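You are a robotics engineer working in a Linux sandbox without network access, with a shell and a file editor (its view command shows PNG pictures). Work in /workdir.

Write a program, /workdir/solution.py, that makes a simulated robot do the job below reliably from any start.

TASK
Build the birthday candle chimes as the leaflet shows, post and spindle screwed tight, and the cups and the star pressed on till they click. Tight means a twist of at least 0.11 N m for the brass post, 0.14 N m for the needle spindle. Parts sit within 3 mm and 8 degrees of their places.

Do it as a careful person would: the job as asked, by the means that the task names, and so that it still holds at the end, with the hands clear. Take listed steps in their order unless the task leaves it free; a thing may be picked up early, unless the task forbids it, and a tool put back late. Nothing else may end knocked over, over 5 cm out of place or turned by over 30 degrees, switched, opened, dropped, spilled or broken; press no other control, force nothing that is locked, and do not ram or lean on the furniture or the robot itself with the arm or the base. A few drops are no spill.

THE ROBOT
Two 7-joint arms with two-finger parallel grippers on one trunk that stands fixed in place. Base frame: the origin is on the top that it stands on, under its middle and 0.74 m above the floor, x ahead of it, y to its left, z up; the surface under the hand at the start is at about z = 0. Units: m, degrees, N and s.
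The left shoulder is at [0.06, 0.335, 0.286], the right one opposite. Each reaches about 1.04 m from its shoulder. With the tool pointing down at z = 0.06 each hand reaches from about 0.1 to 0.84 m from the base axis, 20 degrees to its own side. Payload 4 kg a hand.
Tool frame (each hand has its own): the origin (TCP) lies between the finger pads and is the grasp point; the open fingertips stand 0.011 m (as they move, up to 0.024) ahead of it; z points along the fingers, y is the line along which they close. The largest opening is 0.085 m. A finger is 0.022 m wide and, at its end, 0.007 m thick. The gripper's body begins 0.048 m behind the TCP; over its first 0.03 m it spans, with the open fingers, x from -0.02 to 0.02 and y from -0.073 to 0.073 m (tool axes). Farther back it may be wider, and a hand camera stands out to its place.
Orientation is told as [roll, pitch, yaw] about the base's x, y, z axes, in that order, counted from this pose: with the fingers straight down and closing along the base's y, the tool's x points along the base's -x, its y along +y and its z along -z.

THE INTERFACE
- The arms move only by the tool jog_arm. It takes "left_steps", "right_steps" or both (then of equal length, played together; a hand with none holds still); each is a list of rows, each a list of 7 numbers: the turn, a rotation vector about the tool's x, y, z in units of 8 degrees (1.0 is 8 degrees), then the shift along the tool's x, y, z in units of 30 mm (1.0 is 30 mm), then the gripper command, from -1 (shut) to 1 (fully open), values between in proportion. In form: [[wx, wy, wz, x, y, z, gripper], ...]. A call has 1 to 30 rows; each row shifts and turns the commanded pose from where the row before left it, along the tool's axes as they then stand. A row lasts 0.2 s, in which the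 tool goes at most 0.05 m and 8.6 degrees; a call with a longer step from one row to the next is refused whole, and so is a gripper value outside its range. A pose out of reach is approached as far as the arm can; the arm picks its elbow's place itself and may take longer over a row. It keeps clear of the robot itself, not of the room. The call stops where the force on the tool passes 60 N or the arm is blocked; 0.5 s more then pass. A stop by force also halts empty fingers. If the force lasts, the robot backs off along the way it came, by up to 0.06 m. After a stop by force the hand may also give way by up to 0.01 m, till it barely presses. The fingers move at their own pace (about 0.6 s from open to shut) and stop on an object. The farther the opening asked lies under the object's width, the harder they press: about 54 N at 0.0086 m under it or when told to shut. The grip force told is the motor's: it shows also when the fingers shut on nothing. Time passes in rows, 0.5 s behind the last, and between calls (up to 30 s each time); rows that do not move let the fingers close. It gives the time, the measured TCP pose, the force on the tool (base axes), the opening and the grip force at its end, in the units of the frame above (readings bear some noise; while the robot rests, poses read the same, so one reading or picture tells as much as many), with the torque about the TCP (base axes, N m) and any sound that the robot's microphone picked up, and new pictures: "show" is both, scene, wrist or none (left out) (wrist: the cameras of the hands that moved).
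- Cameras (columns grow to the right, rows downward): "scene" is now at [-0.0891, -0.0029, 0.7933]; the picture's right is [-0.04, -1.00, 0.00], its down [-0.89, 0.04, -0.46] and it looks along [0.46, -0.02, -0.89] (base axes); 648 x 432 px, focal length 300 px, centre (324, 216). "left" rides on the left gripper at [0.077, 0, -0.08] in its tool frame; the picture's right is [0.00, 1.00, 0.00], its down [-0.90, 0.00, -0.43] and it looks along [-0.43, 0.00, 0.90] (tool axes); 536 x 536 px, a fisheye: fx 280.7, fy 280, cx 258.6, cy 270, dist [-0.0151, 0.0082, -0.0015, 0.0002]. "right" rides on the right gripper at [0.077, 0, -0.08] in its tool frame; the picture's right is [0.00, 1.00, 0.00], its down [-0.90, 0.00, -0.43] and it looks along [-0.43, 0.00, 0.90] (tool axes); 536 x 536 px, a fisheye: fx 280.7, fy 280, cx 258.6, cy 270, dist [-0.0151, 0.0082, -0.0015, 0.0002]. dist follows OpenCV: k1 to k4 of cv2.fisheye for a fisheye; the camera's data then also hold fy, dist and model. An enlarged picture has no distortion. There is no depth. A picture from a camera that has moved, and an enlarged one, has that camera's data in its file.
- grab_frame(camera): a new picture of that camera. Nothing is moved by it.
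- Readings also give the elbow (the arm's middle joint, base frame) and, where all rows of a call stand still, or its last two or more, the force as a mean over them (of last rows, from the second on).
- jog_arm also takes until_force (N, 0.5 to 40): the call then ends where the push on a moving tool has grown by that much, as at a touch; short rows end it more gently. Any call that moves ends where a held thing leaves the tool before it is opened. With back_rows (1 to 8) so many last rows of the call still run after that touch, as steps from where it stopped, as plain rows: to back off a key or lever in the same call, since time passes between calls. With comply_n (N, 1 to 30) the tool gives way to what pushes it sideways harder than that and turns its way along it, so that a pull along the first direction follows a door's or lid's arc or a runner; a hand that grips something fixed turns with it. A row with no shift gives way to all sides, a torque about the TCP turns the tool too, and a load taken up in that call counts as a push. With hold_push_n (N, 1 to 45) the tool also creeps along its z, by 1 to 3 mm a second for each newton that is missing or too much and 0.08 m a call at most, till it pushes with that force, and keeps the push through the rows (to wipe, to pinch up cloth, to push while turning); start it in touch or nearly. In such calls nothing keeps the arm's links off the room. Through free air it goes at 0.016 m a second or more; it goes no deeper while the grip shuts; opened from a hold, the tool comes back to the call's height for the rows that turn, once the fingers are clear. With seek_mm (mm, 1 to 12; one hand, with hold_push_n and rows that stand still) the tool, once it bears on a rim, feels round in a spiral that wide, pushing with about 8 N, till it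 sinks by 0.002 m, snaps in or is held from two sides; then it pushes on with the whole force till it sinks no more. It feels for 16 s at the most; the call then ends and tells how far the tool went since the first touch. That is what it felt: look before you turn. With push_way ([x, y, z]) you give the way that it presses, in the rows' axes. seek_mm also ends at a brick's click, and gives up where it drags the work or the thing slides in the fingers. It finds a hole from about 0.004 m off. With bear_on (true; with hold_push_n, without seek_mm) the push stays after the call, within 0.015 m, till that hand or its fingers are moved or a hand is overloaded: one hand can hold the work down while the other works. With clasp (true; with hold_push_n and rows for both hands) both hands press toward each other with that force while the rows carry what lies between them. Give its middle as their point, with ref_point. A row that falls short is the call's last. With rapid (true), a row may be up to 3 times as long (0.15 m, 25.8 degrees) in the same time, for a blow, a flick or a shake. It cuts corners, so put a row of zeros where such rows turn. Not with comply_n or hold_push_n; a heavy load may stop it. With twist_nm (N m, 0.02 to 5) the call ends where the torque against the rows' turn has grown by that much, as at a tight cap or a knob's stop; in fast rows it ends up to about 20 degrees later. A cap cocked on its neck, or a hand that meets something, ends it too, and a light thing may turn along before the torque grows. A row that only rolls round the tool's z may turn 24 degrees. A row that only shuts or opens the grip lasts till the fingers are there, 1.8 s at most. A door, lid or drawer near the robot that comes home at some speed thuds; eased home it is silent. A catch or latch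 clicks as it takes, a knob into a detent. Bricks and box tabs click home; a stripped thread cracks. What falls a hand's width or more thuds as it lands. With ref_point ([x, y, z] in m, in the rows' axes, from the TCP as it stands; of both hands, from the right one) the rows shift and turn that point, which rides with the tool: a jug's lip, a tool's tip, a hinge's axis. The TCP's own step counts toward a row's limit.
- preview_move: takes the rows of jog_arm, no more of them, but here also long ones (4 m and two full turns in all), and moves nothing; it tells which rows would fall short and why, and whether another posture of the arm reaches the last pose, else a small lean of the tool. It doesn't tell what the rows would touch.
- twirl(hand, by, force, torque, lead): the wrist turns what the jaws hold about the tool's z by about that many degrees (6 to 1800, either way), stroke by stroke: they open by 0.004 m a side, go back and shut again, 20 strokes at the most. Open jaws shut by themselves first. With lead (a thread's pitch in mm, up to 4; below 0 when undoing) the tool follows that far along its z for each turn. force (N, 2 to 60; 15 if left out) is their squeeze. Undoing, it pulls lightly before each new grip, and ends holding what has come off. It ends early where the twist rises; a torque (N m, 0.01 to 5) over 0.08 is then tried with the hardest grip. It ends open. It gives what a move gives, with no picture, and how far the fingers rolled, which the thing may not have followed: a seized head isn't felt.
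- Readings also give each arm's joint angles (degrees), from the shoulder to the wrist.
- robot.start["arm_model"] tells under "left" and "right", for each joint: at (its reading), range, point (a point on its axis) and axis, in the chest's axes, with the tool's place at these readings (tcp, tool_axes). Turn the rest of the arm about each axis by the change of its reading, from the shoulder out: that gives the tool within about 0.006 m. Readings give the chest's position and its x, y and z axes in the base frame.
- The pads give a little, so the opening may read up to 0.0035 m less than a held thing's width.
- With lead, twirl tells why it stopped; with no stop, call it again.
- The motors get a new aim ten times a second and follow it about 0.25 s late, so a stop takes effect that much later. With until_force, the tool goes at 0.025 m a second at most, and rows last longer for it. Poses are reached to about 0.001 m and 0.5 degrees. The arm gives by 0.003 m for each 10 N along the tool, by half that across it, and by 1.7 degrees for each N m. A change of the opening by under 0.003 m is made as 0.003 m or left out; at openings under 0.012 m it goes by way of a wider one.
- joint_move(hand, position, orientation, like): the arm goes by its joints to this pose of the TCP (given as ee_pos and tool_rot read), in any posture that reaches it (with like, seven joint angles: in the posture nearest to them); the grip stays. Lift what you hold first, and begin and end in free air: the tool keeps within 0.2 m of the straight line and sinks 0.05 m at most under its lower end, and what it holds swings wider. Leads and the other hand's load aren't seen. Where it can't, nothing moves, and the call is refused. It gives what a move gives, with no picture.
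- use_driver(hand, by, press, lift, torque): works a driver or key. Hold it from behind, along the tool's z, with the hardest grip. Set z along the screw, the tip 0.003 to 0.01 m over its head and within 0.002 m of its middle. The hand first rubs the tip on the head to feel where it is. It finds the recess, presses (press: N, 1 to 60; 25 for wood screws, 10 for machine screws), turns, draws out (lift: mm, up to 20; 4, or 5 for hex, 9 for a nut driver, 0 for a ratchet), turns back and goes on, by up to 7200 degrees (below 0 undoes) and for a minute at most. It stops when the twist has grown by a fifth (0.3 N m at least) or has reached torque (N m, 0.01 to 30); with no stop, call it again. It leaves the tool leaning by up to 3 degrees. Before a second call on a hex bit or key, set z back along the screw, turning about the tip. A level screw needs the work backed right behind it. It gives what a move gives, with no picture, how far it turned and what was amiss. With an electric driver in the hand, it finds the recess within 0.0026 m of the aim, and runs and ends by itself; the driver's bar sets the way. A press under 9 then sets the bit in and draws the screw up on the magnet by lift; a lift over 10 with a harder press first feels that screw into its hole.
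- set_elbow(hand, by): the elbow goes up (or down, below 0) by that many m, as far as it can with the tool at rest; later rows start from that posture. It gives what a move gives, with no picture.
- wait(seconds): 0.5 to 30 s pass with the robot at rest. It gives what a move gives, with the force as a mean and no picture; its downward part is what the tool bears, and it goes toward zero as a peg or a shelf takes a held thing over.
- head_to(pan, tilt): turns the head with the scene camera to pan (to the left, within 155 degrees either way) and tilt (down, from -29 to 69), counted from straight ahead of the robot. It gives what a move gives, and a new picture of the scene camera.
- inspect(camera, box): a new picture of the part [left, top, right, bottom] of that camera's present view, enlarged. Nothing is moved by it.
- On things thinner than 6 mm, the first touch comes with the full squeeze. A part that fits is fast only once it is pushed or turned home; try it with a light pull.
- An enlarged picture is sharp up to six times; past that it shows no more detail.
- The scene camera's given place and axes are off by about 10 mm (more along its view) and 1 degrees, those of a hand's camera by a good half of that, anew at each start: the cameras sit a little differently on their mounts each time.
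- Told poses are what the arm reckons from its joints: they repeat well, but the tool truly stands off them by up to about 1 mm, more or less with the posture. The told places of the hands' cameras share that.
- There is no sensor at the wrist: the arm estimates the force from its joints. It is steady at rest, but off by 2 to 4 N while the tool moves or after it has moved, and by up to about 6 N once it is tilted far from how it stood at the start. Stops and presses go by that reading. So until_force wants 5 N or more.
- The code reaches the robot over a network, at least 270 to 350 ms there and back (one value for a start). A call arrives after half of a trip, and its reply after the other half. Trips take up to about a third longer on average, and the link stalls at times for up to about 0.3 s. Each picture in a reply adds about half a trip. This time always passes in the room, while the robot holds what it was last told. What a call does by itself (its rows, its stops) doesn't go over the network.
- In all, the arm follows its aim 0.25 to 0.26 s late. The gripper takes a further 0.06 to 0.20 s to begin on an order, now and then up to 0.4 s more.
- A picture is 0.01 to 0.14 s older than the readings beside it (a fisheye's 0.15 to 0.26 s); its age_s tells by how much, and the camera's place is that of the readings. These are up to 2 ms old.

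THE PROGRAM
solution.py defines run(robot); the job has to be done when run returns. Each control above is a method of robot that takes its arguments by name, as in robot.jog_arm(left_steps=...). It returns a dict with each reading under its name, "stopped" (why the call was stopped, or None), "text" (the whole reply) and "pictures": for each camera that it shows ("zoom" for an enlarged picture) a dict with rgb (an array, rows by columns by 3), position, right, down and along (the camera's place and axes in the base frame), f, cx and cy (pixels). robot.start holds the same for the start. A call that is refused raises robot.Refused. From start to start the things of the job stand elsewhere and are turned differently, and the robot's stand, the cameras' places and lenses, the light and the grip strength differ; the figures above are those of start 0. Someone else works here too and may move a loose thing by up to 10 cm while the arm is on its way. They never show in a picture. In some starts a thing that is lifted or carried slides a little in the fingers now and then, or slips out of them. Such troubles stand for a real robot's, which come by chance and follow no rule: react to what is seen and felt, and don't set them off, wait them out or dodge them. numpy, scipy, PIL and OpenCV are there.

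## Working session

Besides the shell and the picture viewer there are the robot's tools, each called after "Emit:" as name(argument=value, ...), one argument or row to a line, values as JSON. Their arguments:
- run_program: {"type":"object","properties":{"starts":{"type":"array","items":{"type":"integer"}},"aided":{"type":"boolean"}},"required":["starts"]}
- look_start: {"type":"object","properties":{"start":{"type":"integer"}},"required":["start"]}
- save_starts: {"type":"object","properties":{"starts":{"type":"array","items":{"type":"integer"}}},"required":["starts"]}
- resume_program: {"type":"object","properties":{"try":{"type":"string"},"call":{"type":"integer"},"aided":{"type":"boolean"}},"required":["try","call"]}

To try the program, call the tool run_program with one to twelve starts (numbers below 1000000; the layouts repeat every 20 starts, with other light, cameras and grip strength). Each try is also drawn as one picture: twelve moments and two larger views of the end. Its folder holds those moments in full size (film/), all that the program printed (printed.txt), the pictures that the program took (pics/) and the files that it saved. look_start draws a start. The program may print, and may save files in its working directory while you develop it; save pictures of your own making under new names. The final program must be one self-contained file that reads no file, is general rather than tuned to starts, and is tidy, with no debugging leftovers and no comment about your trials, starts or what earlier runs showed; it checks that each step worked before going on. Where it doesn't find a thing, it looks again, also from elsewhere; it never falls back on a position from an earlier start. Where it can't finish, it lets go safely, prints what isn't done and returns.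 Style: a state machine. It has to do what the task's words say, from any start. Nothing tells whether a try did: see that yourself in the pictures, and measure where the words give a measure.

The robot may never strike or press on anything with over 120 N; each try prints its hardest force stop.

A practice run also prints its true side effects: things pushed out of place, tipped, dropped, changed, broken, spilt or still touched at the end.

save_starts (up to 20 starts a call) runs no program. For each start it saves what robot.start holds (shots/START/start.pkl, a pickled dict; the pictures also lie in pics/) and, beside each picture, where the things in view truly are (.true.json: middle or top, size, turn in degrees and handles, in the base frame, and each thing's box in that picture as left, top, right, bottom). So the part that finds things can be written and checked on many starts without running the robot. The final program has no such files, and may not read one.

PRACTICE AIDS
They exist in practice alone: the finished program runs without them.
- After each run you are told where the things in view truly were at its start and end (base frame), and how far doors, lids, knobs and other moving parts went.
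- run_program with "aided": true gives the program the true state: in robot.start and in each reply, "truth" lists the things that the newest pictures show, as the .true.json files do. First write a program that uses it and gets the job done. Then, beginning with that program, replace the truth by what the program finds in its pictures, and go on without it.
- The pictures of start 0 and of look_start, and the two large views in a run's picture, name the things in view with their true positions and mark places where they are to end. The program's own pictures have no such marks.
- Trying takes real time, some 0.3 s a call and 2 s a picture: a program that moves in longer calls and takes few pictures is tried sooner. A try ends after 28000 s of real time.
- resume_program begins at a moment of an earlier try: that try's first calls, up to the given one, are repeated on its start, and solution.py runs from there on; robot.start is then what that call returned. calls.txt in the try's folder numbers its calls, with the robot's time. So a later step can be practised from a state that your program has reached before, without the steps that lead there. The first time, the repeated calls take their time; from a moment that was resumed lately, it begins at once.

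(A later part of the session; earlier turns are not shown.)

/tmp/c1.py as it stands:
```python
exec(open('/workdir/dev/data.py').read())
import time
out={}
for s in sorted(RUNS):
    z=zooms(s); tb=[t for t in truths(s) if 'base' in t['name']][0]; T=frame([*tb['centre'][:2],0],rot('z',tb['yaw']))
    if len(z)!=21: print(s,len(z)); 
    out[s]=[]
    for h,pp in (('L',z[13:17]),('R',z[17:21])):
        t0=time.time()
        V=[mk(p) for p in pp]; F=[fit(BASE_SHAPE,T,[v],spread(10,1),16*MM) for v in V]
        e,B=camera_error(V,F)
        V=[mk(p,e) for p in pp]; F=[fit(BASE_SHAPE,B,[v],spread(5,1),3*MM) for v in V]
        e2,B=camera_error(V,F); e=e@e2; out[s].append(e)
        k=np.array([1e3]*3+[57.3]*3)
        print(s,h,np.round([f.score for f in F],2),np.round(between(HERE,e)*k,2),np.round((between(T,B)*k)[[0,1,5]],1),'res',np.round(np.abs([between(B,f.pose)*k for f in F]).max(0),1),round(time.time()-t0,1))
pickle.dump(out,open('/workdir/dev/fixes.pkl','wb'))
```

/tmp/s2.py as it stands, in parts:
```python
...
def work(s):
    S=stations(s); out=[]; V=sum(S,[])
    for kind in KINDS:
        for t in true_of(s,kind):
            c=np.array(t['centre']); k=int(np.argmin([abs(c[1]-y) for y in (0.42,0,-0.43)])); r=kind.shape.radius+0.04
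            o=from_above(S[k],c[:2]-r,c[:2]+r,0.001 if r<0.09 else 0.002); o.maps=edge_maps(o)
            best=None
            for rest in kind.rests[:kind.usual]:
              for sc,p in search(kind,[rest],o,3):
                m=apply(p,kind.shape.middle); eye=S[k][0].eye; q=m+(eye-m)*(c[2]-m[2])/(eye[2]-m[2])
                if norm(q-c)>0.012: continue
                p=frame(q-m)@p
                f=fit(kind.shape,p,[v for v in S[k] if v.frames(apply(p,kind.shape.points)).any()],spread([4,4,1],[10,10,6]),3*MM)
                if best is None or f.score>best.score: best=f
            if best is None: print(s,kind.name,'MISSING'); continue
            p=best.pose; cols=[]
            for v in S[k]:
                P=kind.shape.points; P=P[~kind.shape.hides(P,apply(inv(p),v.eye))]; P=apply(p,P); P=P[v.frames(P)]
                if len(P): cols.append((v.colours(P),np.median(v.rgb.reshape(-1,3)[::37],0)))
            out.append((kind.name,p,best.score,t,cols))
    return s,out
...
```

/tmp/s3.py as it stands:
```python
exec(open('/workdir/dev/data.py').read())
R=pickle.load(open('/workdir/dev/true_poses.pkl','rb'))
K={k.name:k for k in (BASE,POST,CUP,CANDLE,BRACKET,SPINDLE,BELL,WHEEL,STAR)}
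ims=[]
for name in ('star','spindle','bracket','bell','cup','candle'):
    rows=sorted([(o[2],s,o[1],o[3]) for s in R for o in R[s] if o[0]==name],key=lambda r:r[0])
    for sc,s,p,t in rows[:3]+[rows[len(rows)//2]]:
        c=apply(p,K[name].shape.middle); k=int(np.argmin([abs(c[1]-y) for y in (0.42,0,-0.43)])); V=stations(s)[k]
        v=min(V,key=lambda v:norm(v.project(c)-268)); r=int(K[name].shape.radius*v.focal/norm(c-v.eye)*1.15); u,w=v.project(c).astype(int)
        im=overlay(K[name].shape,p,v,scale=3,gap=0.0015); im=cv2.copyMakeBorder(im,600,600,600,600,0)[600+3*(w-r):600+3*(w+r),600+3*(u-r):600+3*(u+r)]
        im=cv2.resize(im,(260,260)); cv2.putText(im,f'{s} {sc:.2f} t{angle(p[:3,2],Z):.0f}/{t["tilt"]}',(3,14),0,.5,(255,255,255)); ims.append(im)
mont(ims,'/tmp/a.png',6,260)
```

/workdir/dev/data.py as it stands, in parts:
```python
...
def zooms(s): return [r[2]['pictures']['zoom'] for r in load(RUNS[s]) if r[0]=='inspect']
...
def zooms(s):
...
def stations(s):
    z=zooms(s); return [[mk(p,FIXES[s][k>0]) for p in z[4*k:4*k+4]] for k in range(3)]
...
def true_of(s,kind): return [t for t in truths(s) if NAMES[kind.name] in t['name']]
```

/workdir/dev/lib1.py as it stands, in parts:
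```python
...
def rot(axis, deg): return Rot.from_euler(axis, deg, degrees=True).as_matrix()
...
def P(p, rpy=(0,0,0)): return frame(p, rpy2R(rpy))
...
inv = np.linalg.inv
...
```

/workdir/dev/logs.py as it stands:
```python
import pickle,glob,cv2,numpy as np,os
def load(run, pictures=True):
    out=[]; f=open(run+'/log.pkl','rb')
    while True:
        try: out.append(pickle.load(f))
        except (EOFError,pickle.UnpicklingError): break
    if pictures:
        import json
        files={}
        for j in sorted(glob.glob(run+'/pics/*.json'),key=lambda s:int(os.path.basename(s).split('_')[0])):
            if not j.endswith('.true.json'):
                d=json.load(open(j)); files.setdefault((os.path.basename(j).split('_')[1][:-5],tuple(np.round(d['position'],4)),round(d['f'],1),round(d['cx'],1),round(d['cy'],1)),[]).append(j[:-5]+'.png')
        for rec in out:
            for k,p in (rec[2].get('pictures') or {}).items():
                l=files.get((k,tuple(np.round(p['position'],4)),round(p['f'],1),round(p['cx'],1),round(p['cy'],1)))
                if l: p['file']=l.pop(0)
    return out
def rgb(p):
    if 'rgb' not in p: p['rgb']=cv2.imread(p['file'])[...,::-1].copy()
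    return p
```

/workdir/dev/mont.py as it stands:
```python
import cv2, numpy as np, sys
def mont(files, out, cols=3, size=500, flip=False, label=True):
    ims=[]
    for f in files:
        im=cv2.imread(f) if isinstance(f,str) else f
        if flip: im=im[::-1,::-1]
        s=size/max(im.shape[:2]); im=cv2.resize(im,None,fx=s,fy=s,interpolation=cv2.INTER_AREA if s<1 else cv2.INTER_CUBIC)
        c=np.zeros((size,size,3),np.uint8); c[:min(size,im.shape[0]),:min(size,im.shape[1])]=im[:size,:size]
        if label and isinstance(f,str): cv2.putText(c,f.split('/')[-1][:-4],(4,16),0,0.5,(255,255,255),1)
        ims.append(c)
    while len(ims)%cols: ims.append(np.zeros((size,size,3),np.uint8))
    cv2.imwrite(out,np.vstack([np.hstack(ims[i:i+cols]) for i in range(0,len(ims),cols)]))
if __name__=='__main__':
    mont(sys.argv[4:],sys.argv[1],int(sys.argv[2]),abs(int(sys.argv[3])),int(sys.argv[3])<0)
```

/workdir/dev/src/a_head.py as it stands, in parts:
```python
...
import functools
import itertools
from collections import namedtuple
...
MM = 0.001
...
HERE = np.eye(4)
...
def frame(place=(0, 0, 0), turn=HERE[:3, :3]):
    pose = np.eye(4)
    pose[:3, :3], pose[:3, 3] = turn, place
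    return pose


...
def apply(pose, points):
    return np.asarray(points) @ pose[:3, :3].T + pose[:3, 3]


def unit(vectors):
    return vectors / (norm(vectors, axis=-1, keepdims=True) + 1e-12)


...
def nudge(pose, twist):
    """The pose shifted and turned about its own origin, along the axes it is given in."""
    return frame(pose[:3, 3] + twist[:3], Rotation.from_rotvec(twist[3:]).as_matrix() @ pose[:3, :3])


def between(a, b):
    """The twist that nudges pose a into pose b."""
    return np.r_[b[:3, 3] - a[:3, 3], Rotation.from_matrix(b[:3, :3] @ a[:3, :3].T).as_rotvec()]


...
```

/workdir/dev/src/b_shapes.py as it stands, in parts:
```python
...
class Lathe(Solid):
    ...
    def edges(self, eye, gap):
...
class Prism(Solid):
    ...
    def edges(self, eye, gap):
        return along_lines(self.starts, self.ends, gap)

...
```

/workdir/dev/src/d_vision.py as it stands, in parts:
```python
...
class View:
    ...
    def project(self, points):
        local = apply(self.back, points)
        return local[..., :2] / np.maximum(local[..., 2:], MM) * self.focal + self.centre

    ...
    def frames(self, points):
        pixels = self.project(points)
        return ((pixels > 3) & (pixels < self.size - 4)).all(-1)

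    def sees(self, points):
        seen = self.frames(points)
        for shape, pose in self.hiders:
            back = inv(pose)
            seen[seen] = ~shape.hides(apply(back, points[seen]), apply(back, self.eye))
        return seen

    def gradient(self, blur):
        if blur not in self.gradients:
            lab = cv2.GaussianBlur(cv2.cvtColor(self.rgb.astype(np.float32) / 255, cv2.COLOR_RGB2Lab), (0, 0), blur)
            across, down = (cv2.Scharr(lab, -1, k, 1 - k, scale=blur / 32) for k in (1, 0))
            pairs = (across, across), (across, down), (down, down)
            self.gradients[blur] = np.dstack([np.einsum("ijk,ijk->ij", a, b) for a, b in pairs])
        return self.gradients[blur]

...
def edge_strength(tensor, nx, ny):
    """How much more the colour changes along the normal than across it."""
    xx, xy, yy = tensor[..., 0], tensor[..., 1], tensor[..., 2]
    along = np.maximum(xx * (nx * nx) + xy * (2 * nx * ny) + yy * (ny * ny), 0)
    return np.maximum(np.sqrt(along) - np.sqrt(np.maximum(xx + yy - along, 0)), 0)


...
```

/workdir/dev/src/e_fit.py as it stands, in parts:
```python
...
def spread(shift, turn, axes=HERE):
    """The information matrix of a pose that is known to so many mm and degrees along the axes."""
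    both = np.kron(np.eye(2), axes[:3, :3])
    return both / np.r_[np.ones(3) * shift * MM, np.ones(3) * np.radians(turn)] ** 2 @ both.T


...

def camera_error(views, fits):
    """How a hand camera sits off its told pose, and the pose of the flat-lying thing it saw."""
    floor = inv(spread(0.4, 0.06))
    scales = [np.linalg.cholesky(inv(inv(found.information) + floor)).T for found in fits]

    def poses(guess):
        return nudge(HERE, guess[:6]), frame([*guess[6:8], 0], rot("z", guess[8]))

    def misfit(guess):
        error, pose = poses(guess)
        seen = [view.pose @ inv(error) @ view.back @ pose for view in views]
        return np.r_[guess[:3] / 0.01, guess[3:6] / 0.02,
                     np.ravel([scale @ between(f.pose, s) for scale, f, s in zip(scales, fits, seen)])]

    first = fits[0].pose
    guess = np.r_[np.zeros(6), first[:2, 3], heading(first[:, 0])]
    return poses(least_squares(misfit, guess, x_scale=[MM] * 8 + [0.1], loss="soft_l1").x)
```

View /tmp/a.png

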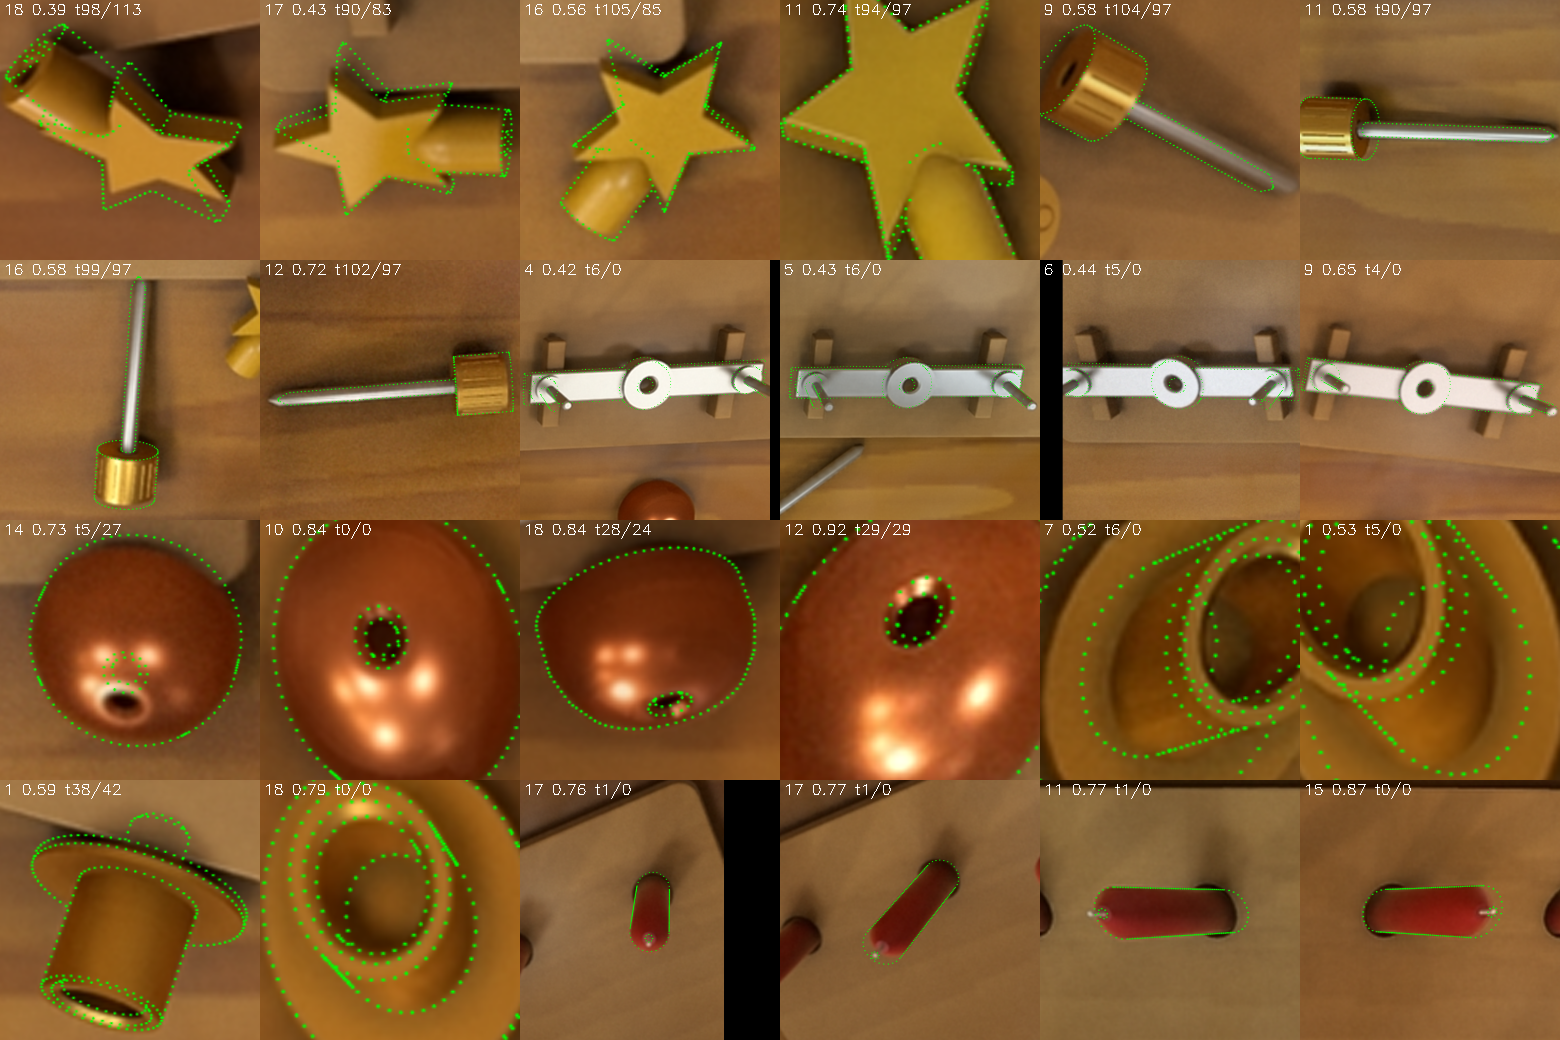

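```bash
cd /workdir; python - <<'E'
s=open('/workdir/dev/src/e_fit.py').read()
tail=s[s.index("def camera_error"):]
head='''

Fit = namedtuple("Fit", "pose information score")
FINE = 0.8 * MM


def known_to(shift, turn, axes=HERE, lever=(0, 0, 0)):
    """The information matrix of a pose known to so many mm and degrees, at a lever from its origin."""
    change = np.eye(6)
    change[:3, 3:] = np.cross(np.eye(3), lever).T
    change = np.kron(np.eye(2), axes[:3, :3].T) @ change
    return change.T / np.r_[np.ones(3) * shift * MM, np.ones(3) * np.radians(turn)] ** 2 @ change


def loosened(information, shift, turn):
    return inv(inv(information) + inv(known_to(shift, turn)))


def find_edges(shape, pose, view, reach):
    """Looks for the picture's edges across those of the shape.

    Gives the edge points, how each moves in the picture, how far off the clearest edges lie there
    and how clear they are. Lengths in the picture are counted in units of the reach.
    """
    pixel = norm(apply(pose, shape.middle) - view.eye) / view.focal
    reach = max(reach / pixel, 3)
    points, ways = shape.edges(apply(inv(pose), view.eye), max(shape.radius / 20, 3 * pixel))
    points, ways = apply(pose, points), ways @ pose[:3, :3].T
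    seen = view.sees(points) & (norm(np.cross(ways, unit(points - view.eye)), axis=1) > 0.25)
    points, ways = points[seen], ways[seen]
    if not len(points):
        return points, ways, np.zeros((0, 4)), np.zeros((0, 4))
    pixels, local = view.project(points), apply(view.back, points)
    normals = unit(view.project(points + 0.1 * MM * ways) - pixels)[:, ::-1] * [1, -1]
    steps = np.linspace(-1, 1, int(np.clip(3 * reach, 13, 61)))
    probes = (pixels[:, None] + reach * steps[:, None] * normals[:, None]).astype(np.float32)
    tensor = cv2.remap(view.gradient(1.2 if reach < 25 else 2.4), probes, None, cv2.INTER_LINEAR)
    strength = edge_strength(tensor, normals[:, :1], normals[:, 1:])
    left, middle, right = strength[:, :-2], strength[:, 1:-1], strength[:, 2:]
    crests = middle * ((middle >= left) & (middle > right))
    best = np.arange(len(points))[:, None], np.argsort(-crests)[:, :4]
    share = (left - right)[best] / np.minimum((left - 2 * middle + right)[best], -1e-6) / 2
    offsets = steps[1 + best[1]] + np.clip(share, -0.5, 0.5) * (steps[1] - steps[0])
    slopes = np.c_[normals, -(normals * local[:, :2]).sum(1) / local[:, 2]] * view.focal / local[:, 2:] / reach
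    return points, slopes @ view.pose[:3, :3].T, offsets, crests[best] ** 2 / (crests[best] ** 2 + 0.5)


def fit(shape, expected, prior, views, reach=4 * MM):
    """The pose near the expected one at which the shape's edges lie on those of the pictures.

    Each round follows many starts at once, since like edges lie side by side. The shape's size is
    free by a little, so that it is not trusted too far as a sign of distance. The score is the
    share of the edges that were found.
    """
    pose, chance, votes = expected, np.random.default_rng(0), 60
    weights = np.diag([0] * 6 + [0.005 ** -2])
    weights[:6, :6] = prior
    for width in [reach, *np.geomspace(reach, FINE, 1 + math.ceil(math.log2(reach / FINE)))]:
        points, slopes, offsets, clear = map(np.concatenate, zip(*(find_edges(shape, pose, v, width) for v in views)))
        if len(points) < 12:
            return Fit(expected, prior, 0)
        growth = (slopes * (points - apply(pose, shape.middle))).sum(1)
        jacobian = np.c_[slopes, np.cross(points - pose[:3, 3], slopes), growth]
        drift = np.r_[between(expected, pose), 0]
        scatter = np.linalg.cholesky(inv(weights + 25 * jacobian.T @ jacobian / len(points)))
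        steps = chance.normal(size=(40, 7)) @ scatter.T * np.linspace(0, 1.5, 40)[:, None]
        for tolerance in np.geomspace(0.35, max(0.08, 0.3 * FINE / width), 7):
            misfit = offsets - (steps @ jacobian.T)[..., None]
            match = clear * np.exp(-0.5 * (misfit / tolerance) ** 2)
            weighted = jacobian.T * match.max(2)[:, None] * votes / len(points) / tolerance ** 2
            normal = weighted @ jacobian + weights
            targets = offsets[np.arange(len(points)), match.argmax(2)]
            steps = np.linalg.solve(normal, weighted @ targets[..., None] - (weights @ drift)[:, None])[..., 0]
        scores = match.max(2).mean(1)
        best = np.argmax(votes * scores - ((steps + drift) @ weights * (steps + drift)).sum(1) / 2)
        pose = nudge(pose, steps[best, :6])
    return Fit(pose, inv(inv(normal[best])[:6, :6]), scores[best])


'''
tail=tail.replace("""    floor = inv(spread(0.4, 0.06))
    scales = [np.linalg.cholesky(inv(inv(found.information) + floor)).T for found in fits]""","""    scales = [np.linalg.cholesky(loosened(found.information, 0.4, 0.06)).T for found in fits]""")
open('/workdir/dev/src/e_fit.py','w').write(head+tail)
E
sed -i 's/^import itertools/import itertools\nimport math/' dev/src/a_head.py
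sed -i 's/fit(BASE_SHAPE,T,\[v\],spread(10,1),16\*MM)/fit(BASE.shape,T,known_to(10,1),[v],16*MM)/; s/fit(BASE_SHAPE,B,\[v\],spread(5,1),3\*MM)/fit(BASE.shape,B,known_to(5,1),[v],3*MM)/' /tmp/c1.py
OMP_NUM_THREADS=1 python /tmp/c1.py | awk 'NR%4==0'
python - <<'E'
s=open('/tmp/s2.py').read()
s=s.replace("f=fit(kind.shape,p,[v for v in S[k] if v.frames(apply(p,kind.shape.points)).any()],spread([4,4,1],[10,10,6]),3*MM)",
"f=fit(kind.shape,p,known_to([4,4,1],[12,12,8] if kind in (STAR,BELL,CUP) else 5,lever=p[:3,:3]@kind.shape.middle),[v for v in S[k] if v.frames(apply(p,kind.shape.points)).any()],4*MM)")
open('/tmp/s2.py','w').write(s)
s=open('/tmp/s3.py').read()
s=s.replace("*1.15)","*1.15*norm(c-v.eye)/apply(v.back,c)[2]*1.2)")
open('/tmp/s3.py','w').write(s)
E
time OMP_NUM_THREADS=1 python /tmp/s2.py; python /tmp/s3.py
```

```text
2 R [0.77 0.9  0.83 0.7 ] [-5.12 -3.4   6.15 -0.45 -0.12  0.1 ] [ 0. -0. -0.] res [0.4 0.3 0.3 0.2 0.1 0.2] 2.5
4 R [0.75 0.88 0.82 0.73] [-4.07 -3.98  1.33  0.62 -0.12 -0.12] [-0.1  0.7  0.3] res [0.1 0.1 0.2 0.1 0.1 0.1] 2.3
6 R [0.76 0.87 0.85 0.7 ] [ 2.47  0.85 -9.49  0.15  0.11 -0.7 ] [ 0.  -0.7  0.4] res [0.3 0.2 0.5 0.1 0.2 0.2] 2.5
8 R [0.78 0.9  0.83 0.72] [ 2.46 -1.24 -0.68 -0.16 -0.31 -0.21] [-0.9  0.4  0.4] res [0.4 0.3 0.2 0.1 0.1 0.2] 2.3
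10 R [0.78 0.89 0.83 0.71] [ 5.72 -0.27  9.08  0.37 -0.55  0.3 ] [ 0.3 -0.5 -0.2] res [0.3 0.3 0.5 0.  0.1 0.4] 2.4
12 R [0.78 0.89 0.85 0.71] [  1.35  -2.24 -10.91  -0.39  -0.41   0.54] [-0.3 -0.7 -0.2] res [0.4 0.5 0.5 0.2 0.1 0.2] 2.6
14 R [0.75 0.87 0.82 0.7 ] [-1.42  5.02 -6.93  0.37 -0.55  0.48] [-0.  -0.4  0.6] res [0.4 0.2 0.5 0.1 0.1 0.2] 2.1
16 R [0.76 0.89 0.83 0.7 ] [ -2.83   3.73 -12.84  -0.17  -0.43  -0.04] [-0.3  0.   0.2] res [0.5 0.3 0.5 0.2 0.1 0.3] 2.4
18 R [0.73 0.87 0.84 0.73] [ 0.17 -1.44  1.51 -0.27 -0.04 -0.29] [-0.5 -0.2 -0.1] res [0.2 0.2 0.2 0.1 0.1 0.2] 2.3
base 18 mean [-0.081  0.099 -0.153  0.289  0.807] sd [0.686 0.796 0.088 0.211 0.059] max [1.314 1.517 0.33  0.921] min score 0.74
post 18 mean [ 0.193 -0.211 -0.013  0.227  0.761] sd [0.683 0.928 0.117 0.095 0.03 ] max [1.424 2.247 0.293 0.42 ] min score 0.69
cup 72 mean [0.012 0.139 0.079 0.492 0.71 ] sd [0.936 0.928 0.129 0.574 0.044] max [2.453 2.684 0.351 4.555] min score 0.57
candle 72 mean [-0.053 -0.3   -0.179  1.619  0.801] sd [1.401 2.454 0.133 1.236 0.053] max [5.789 5.    0.474 6.211] min score 0.66
bracket 18 mean [-0.29  -0.26  -0.103  1.166  0.57 ] sd [0.9   1.3   0.09  0.819 0.062] max [2.238 4.553 0.198 3.927] min score 0.34
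spindle 18 mean [-0.432 -0.01  -0.016  1.382  0.63 ] sd [1.417 2.208 0.17  5.099 0.088] max [3.887 4.659 0.409 8.869] min score 0.48
bell 36 mean [-0.451 -0.104 -0.723  1.954  0.832] sd [0.958 1.076 0.262 0.983 0.032] max [2.238 2.548 1.549 5.039] min score 0.76
wheel 18 mean [ 0.519  0.446 -0.338  0.048  0.771] sd [0.753 0.648 0.149 0.169 0.08 ] max [1.892 1.424 0.566 0.332] min score 0.66
star 18 mean [ 0.059  0.343 -0.055 -0.969  0.65 ] sd [1.03  1.131 0.122 6.795 0.099] max [ 3.488  2.798  0.288 21.641] min score 0.39
real	1m38.220s
user	3m8.965s
sys	0m0.766s
```

View /tmp/a.png

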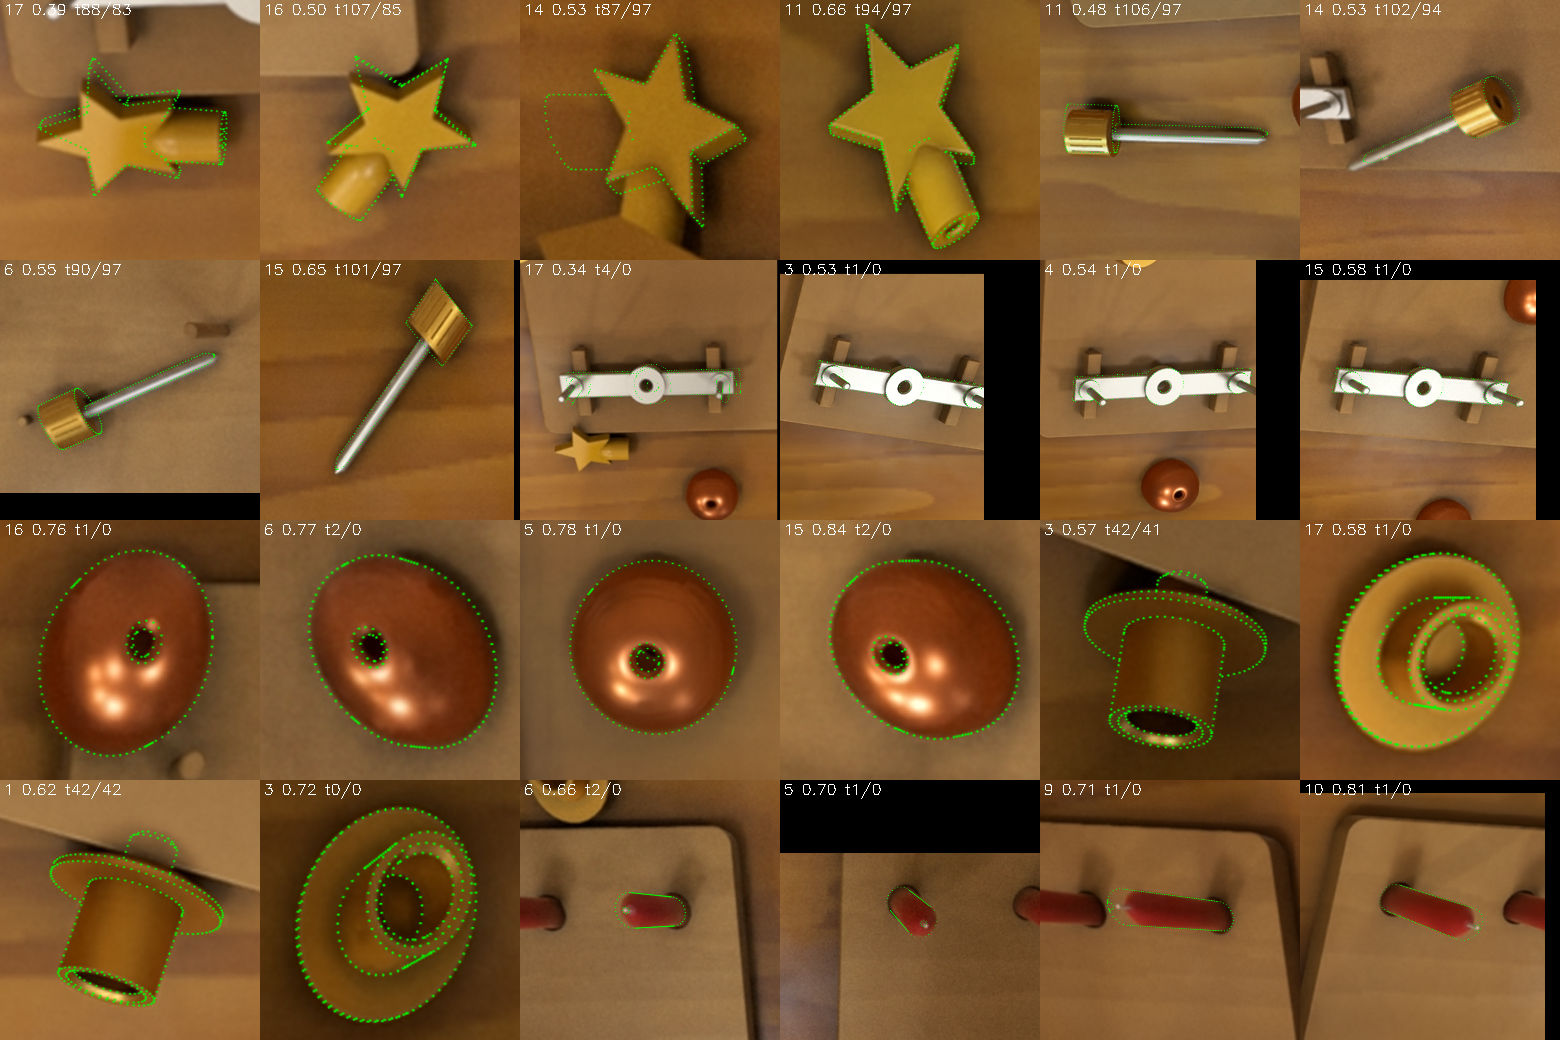

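```bash
cd /workdir; cat > /tmp/k1.py <<'E'
exec(open('/workdir/dev/data.py').read())
R=pickle.load(open('/workdir/dev/true_poses.pkl','rb'))
im=np.full((900,1600,3),255,np.uint8)
col=dict(base=(255,0,0),post=(0,160,200),cup=(0,200,255),candle=(0,0,255),bracket=(128,128,128),spindle=(255,0,255),bell=(0,60,140),wheel=(0,140,0),star=(200,200,0))
def chroma(c): c=np.asarray(c,float)+2; return np.log(c[...,1]/c[...,0]),np.log(c[...,2]/c[...,1])
def put(x,y,c,off): cv2.circle(im,(int(off+500+x*300),int(300-y*300)),1,c,-1)
rng=np.random.default_rng(0)
for s in R:
    S=stations(s); meds=[np.median(np.vstack([v.rgb.reshape(-1,3)[::37] for v in V]),0) for V in S]
    print(s,[np.round(chroma(m),2).tolist() for m in meds], [int(np.median(v.rgb[...,0])) for v in S[1]])
    for name,p,sc,t,cols in R[s]:
        k=int(np.argmin([abs(t['centre'][1]-y) for y in (0.42,0,-0.43)])); w=chroma(meds[k])
        c=np.vstack([c for c,m in cols]); c=c[rng.choice(len(c),12)]
        for x,y in zip(*chroma(c)): put(x,y,col[name],0); put(x-w[0]-.45,y-w[1]-.9,col[name],800)
    for k in (1,2):
        c=S[k][0].rgb.reshape(-1,3); c=c[rng.choice(len(c),30)]; w=chroma(meds[k])
        for x,y in zip(*chroma(c)): put(x,y,(0,0,0),0); put(x-w[0]-.45,y-w[1]-.9,(0,0,0),800)
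for i,(n,c) in enumerate(col.items()): cv2.putText(im,n,(5,20+20*i),0,.6,c,2)
for off in (0,800):
    for x in np.arange(-1.5,.6,.5): cv2.putText(im,f'|{x}',(int(off+500+x*300),890),0,.5,0)
    for y in np.arange(-2,1,.5): cv2.putText(im,f'_{y}',(off+730,int(300-y*300)),0,.5,0)
cv2.imwrite('/tmp/a.png',im)
E
python /tmp/k1.py
```

```text
1 [[-0.51, -0.81], [-0.44, -0.73], [-0.41, -0.68]] [143, 152, 129, 136]
2 [[-0.53, -0.9], [-0.44, -0.75], [-0.43, -0.77]] [125, 149, 133, 150]
3 [[-0.41, -0.69], [-0.42, -0.73], [-0.44, -0.69]] [140, 106, 130, 140]
4 [[-0.46, -0.74], [-0.42, -0.68], [-0.45, -0.77]] [140, 131, 152, 139]
5 [[-0.42, -0.75], [-0.28, -0.45], [-0.38, -0.72]] [135, 135, 140, 138]
6 [[-0.44, -0.73], [-0.39, -0.54], [-0.39, -0.62]] [130, 133, 130, 125]
7 [[-0.4, -0.72], [-0.42, -0.57], [-0.44, -0.68]] [140, 148, 130, 130]
8 [[-0.43, -0.72], [-0.44, -0.69], [-0.49, -0.77]] [143, 123, 141, 122]
9 [[-0.45, -0.67], [-0.43, -0.68], [-0.49, -0.78]] [145, 146, 130, 130]
10 [[-0.45, -0.82], [-0.4, -0.57], [-0.42, -0.75]] [135, 157, 141, 140]
11 [[-0.47, -0.83], [-0.34, -0.57], [-0.36, -0.72]] [130, 128, 115, 124]
12 [[-0.42, -0.69], [-0.42, -0.55], [-0.42, -0.68]] [132, 145, 149, 141]
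13 [[-0.46, -0.73], [-0.37, -0.66], [-0.43, -0.73]] [134, 124, 121, 126]
14 [[-0.44, -0.73], [-0.4, -0.61], [-0.47, -0.74]] [152, 159, 136, 139]
15 [[-0.45, -0.73], [-0.4, -0.65], [-0.44, -0.73]] [143, 115, 141, 127]
16 [[-0.42, -0.68], [-0.39, -0.59], [-0.43, -0.76]] [119, 113, 127, 130]
17 [[-0.48, -0.83], [-0.44, -0.79], [-0.44, -0.74]] [123, 125, 115, 123]
18 [[-0.48, -0.71], [-0.53, -0.78], [-0.56, -0.88]] [131, 119, 121, 110]
```

View /tmp/a.png

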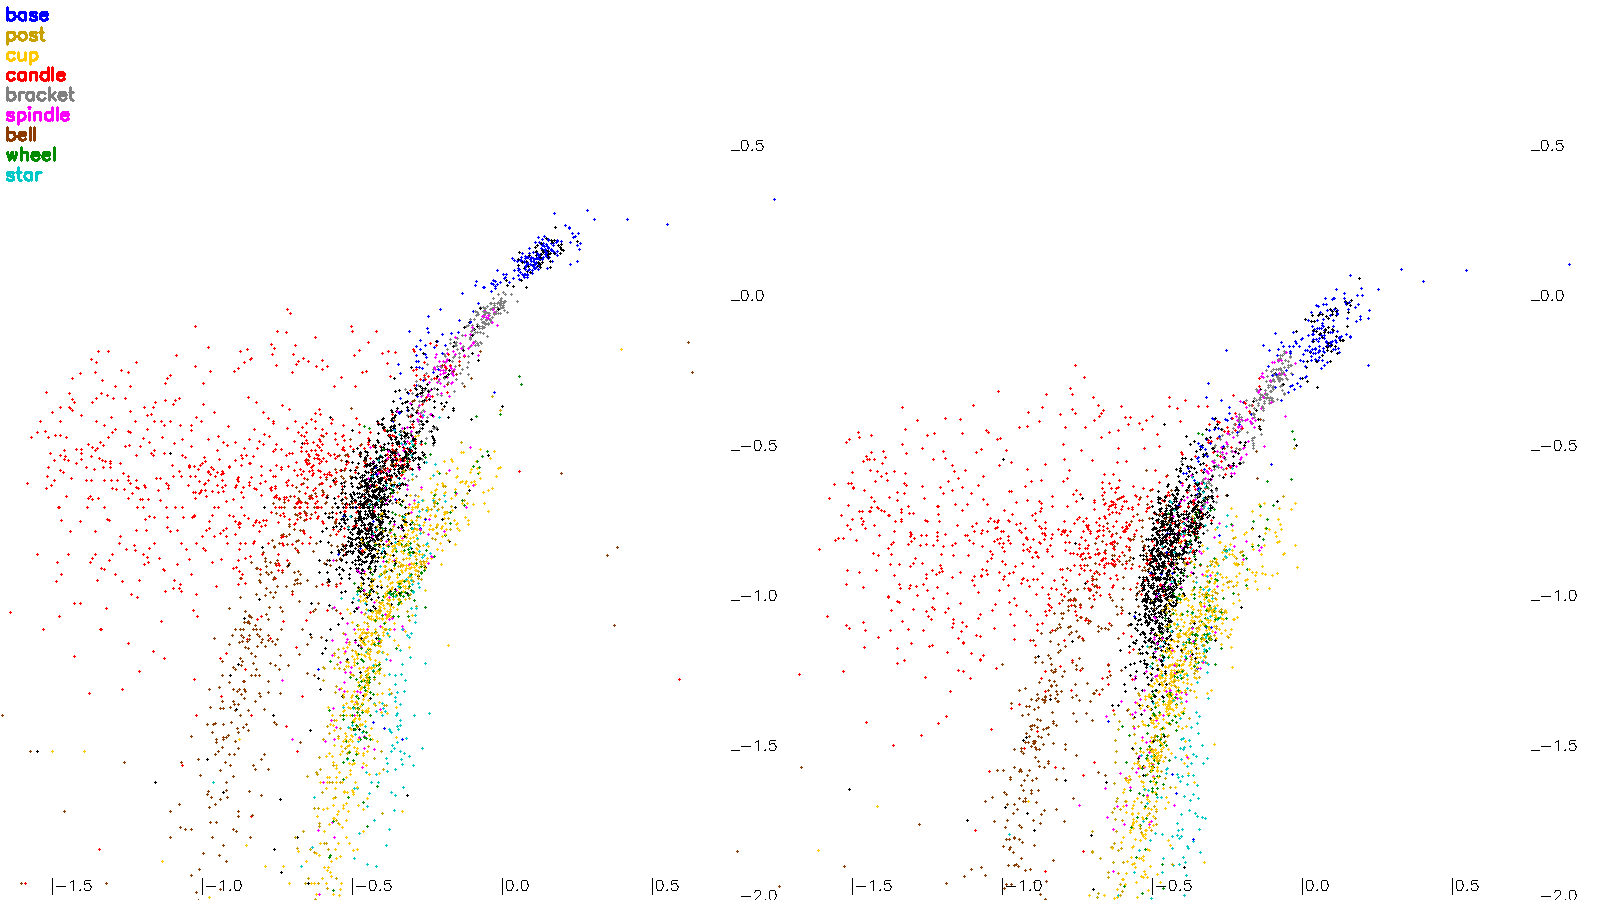

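```bash
cd /workdir; cat > /tmp/b1.py <<'E'
exec(open('/workdir/dev/data.py').read())
R=pickle.load(open('/workdir/dev/true_poses.pkl','rb'))
def ortho(views,T,z,lo,hi,px=0.0005):
    xs,ys=np.meshgrid(np.arange(lo[0],hi[0],px),np.arange(hi[1],lo[1],-px)); P=apply(T,np.dstack([xs,ys,0*xs])); P[...,2]=z
    out=np.zeros((*xs.shape,3),np.uint8)
    for v in views:
        uv=v.project(P).astype(np.float32); m=v.frames(P); out[m]=cv2.remap(v.rgb,uv,None,cv2.INTER_LINEAR)[m]
    return out[...,::-1].astype(np.float32)
def grid(im,lo,hi,px=0.0005):
    im=np.clip(im,0,255).astype(np.uint8).copy()
    for x in np.arange(np.ceil(lo[0]*50),hi[0]*50)/50:
        u=int(round((x-lo[0])/px)); cv2.line(im,(u,0),(u,10),(0,255,0)); cv2.line(im,(u,im.shape[0]-10),(u,im.shape[0]),(0,255,0)); cv2.putText(im,f'{x*1e3:.0f}',(u-10,22),0,.33,(255,255,255))
    for y in np.arange(np.ceil(lo[1]*50),hi[1]*50)/50:
        v=int(round((hi[1]-y)/px)); cv2.line(im,(0,v),(10,v),(0,255,0)); cv2.putText(im,f'{y*1e3:.0f}',(12,v+3),0,.33,(255,255,255))
    return im
A=[];B=[]
for s in R:
    S=stations(s); t=true_of(s,BRACKET)[0]; T=frame(t['centre'],rot('z',t['yaw'])); p=true_of(s,POST)[0]
    C=true_of(s,CANDLE); c=np.mean([k['centre'] for k in C],0); U=frame(c,rot('z',C[0]['yaw']))
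    w=true_of(s,WHEEL)[0]
    print(s,'post',apply(inv(T),p['centre'])[:2],'yaw',t['yaw'],C[0]['yaw'], 'wheel',apply(inv(T),w['centre'])[:2] if w['tilt']==0 else '')
    A.append(ortho(S[1]+S[2],T,0.012,(-0.1,-0.07),(0.25,0.23))); B.append(ortho(S[0]+S[1],U,0.022,(-0.16,-0.15),(0.16,0.15)))
cv2.imwrite('/tmp/a.png',np.hstack([grid(np.median(A,0),(-0.1,-0.07),(0.25,0.23)),grid(np.median(B,0),(-0.16,-0.15),(0.16,0.15))]))
p=zooms(7)[12]; cv2.imwrite('/tmp/b.png',rgb(p)['rgb'][...,::-1]); print({k:v for k,v in p.items() if k!='rgb'})
E
python /tmp/b1.py
```

```text
1 post [-0.044  0.085] yaw -91.0 -108.0 wheel 
2 post [-0.045  0.085] yaw -94.0 -96.0 wheel [0.119 0.116]
3 post [-0.045  0.086] yaw -98.0 -112.0 wheel 
4 post [-0.045  0.084] yaw -87.0 -90.0 wheel 
5 post [-0.045  0.085] yaw -90.0 -90.0 wheel 
6 post [-0.046  0.085] yaw -90.0 -89.0 wheel 
7 post [-0.045  0.085] yaw -90.0 -90.0 wheel 
8 post [-0.045  0.084] yaw -87.0 -94.0 wheel 
9 post [-0.045  0.085] yaw -96.0 -92.0 wheel 
10 post [-0.044  0.085] yaw -91.0 -94.0 wheel 
11 post [-0.045  0.084] yaw -86.0 -90.0 wheel 
12 post [-0.045  0.085] yaw -88.0 -89.0 wheel 
13 post [-0.045  0.085] yaw -91.0 -90.0 wheel 
14 post [-0.044  0.085] yaw -91.0 -90.0 wheel [0.121 0.114]
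15 post [-0.046  0.085] yaw -95.0 -90.0 wheel 
16 post [-0.045  0.085] yaw -90.0 -90.0 wheel [0.12  0.115]
17 post [-0.045  0.085] yaw -89.0 -68.0 wheel 
18 post [-0.046  0.084] yaw -79.0 -90.0 wheel Traceback (most recent call last):
  File "/tmp/b1.py", line 23, in <module>
    cv2.imwrite('/tmp/a.png',np.hstack([grid(np.median(A,0),(-0.1,-0.07),(0.25,0.23)),grid(np.median(B,0),(-0.16,-0.15),(0.16,0.15))]))
                             ~~~~~~~~~^^^^^^^^^^^^^^^^^^^^^^^^^^^^^^^^^^^^^^^^^^^^^^^^^^^^^^^^^^^^^^^^^^^^^^^^^^^^^^^^^^^^^^^^^^^^^^^^
    return _nx.concatenate(arrs, 1, dtype=dtype, casting=casting)
           ~~~~~~~~~~~~~~~^^^^^^^^^^^^^^^^^^^^^^^^^^^^^^^^^^^^^^^
ValueError: all the input array dimensions except for the concatenation axis must match exactly, but along dimension 0, the array at index 0 has size 601 and the array at index 1 has size 600
```

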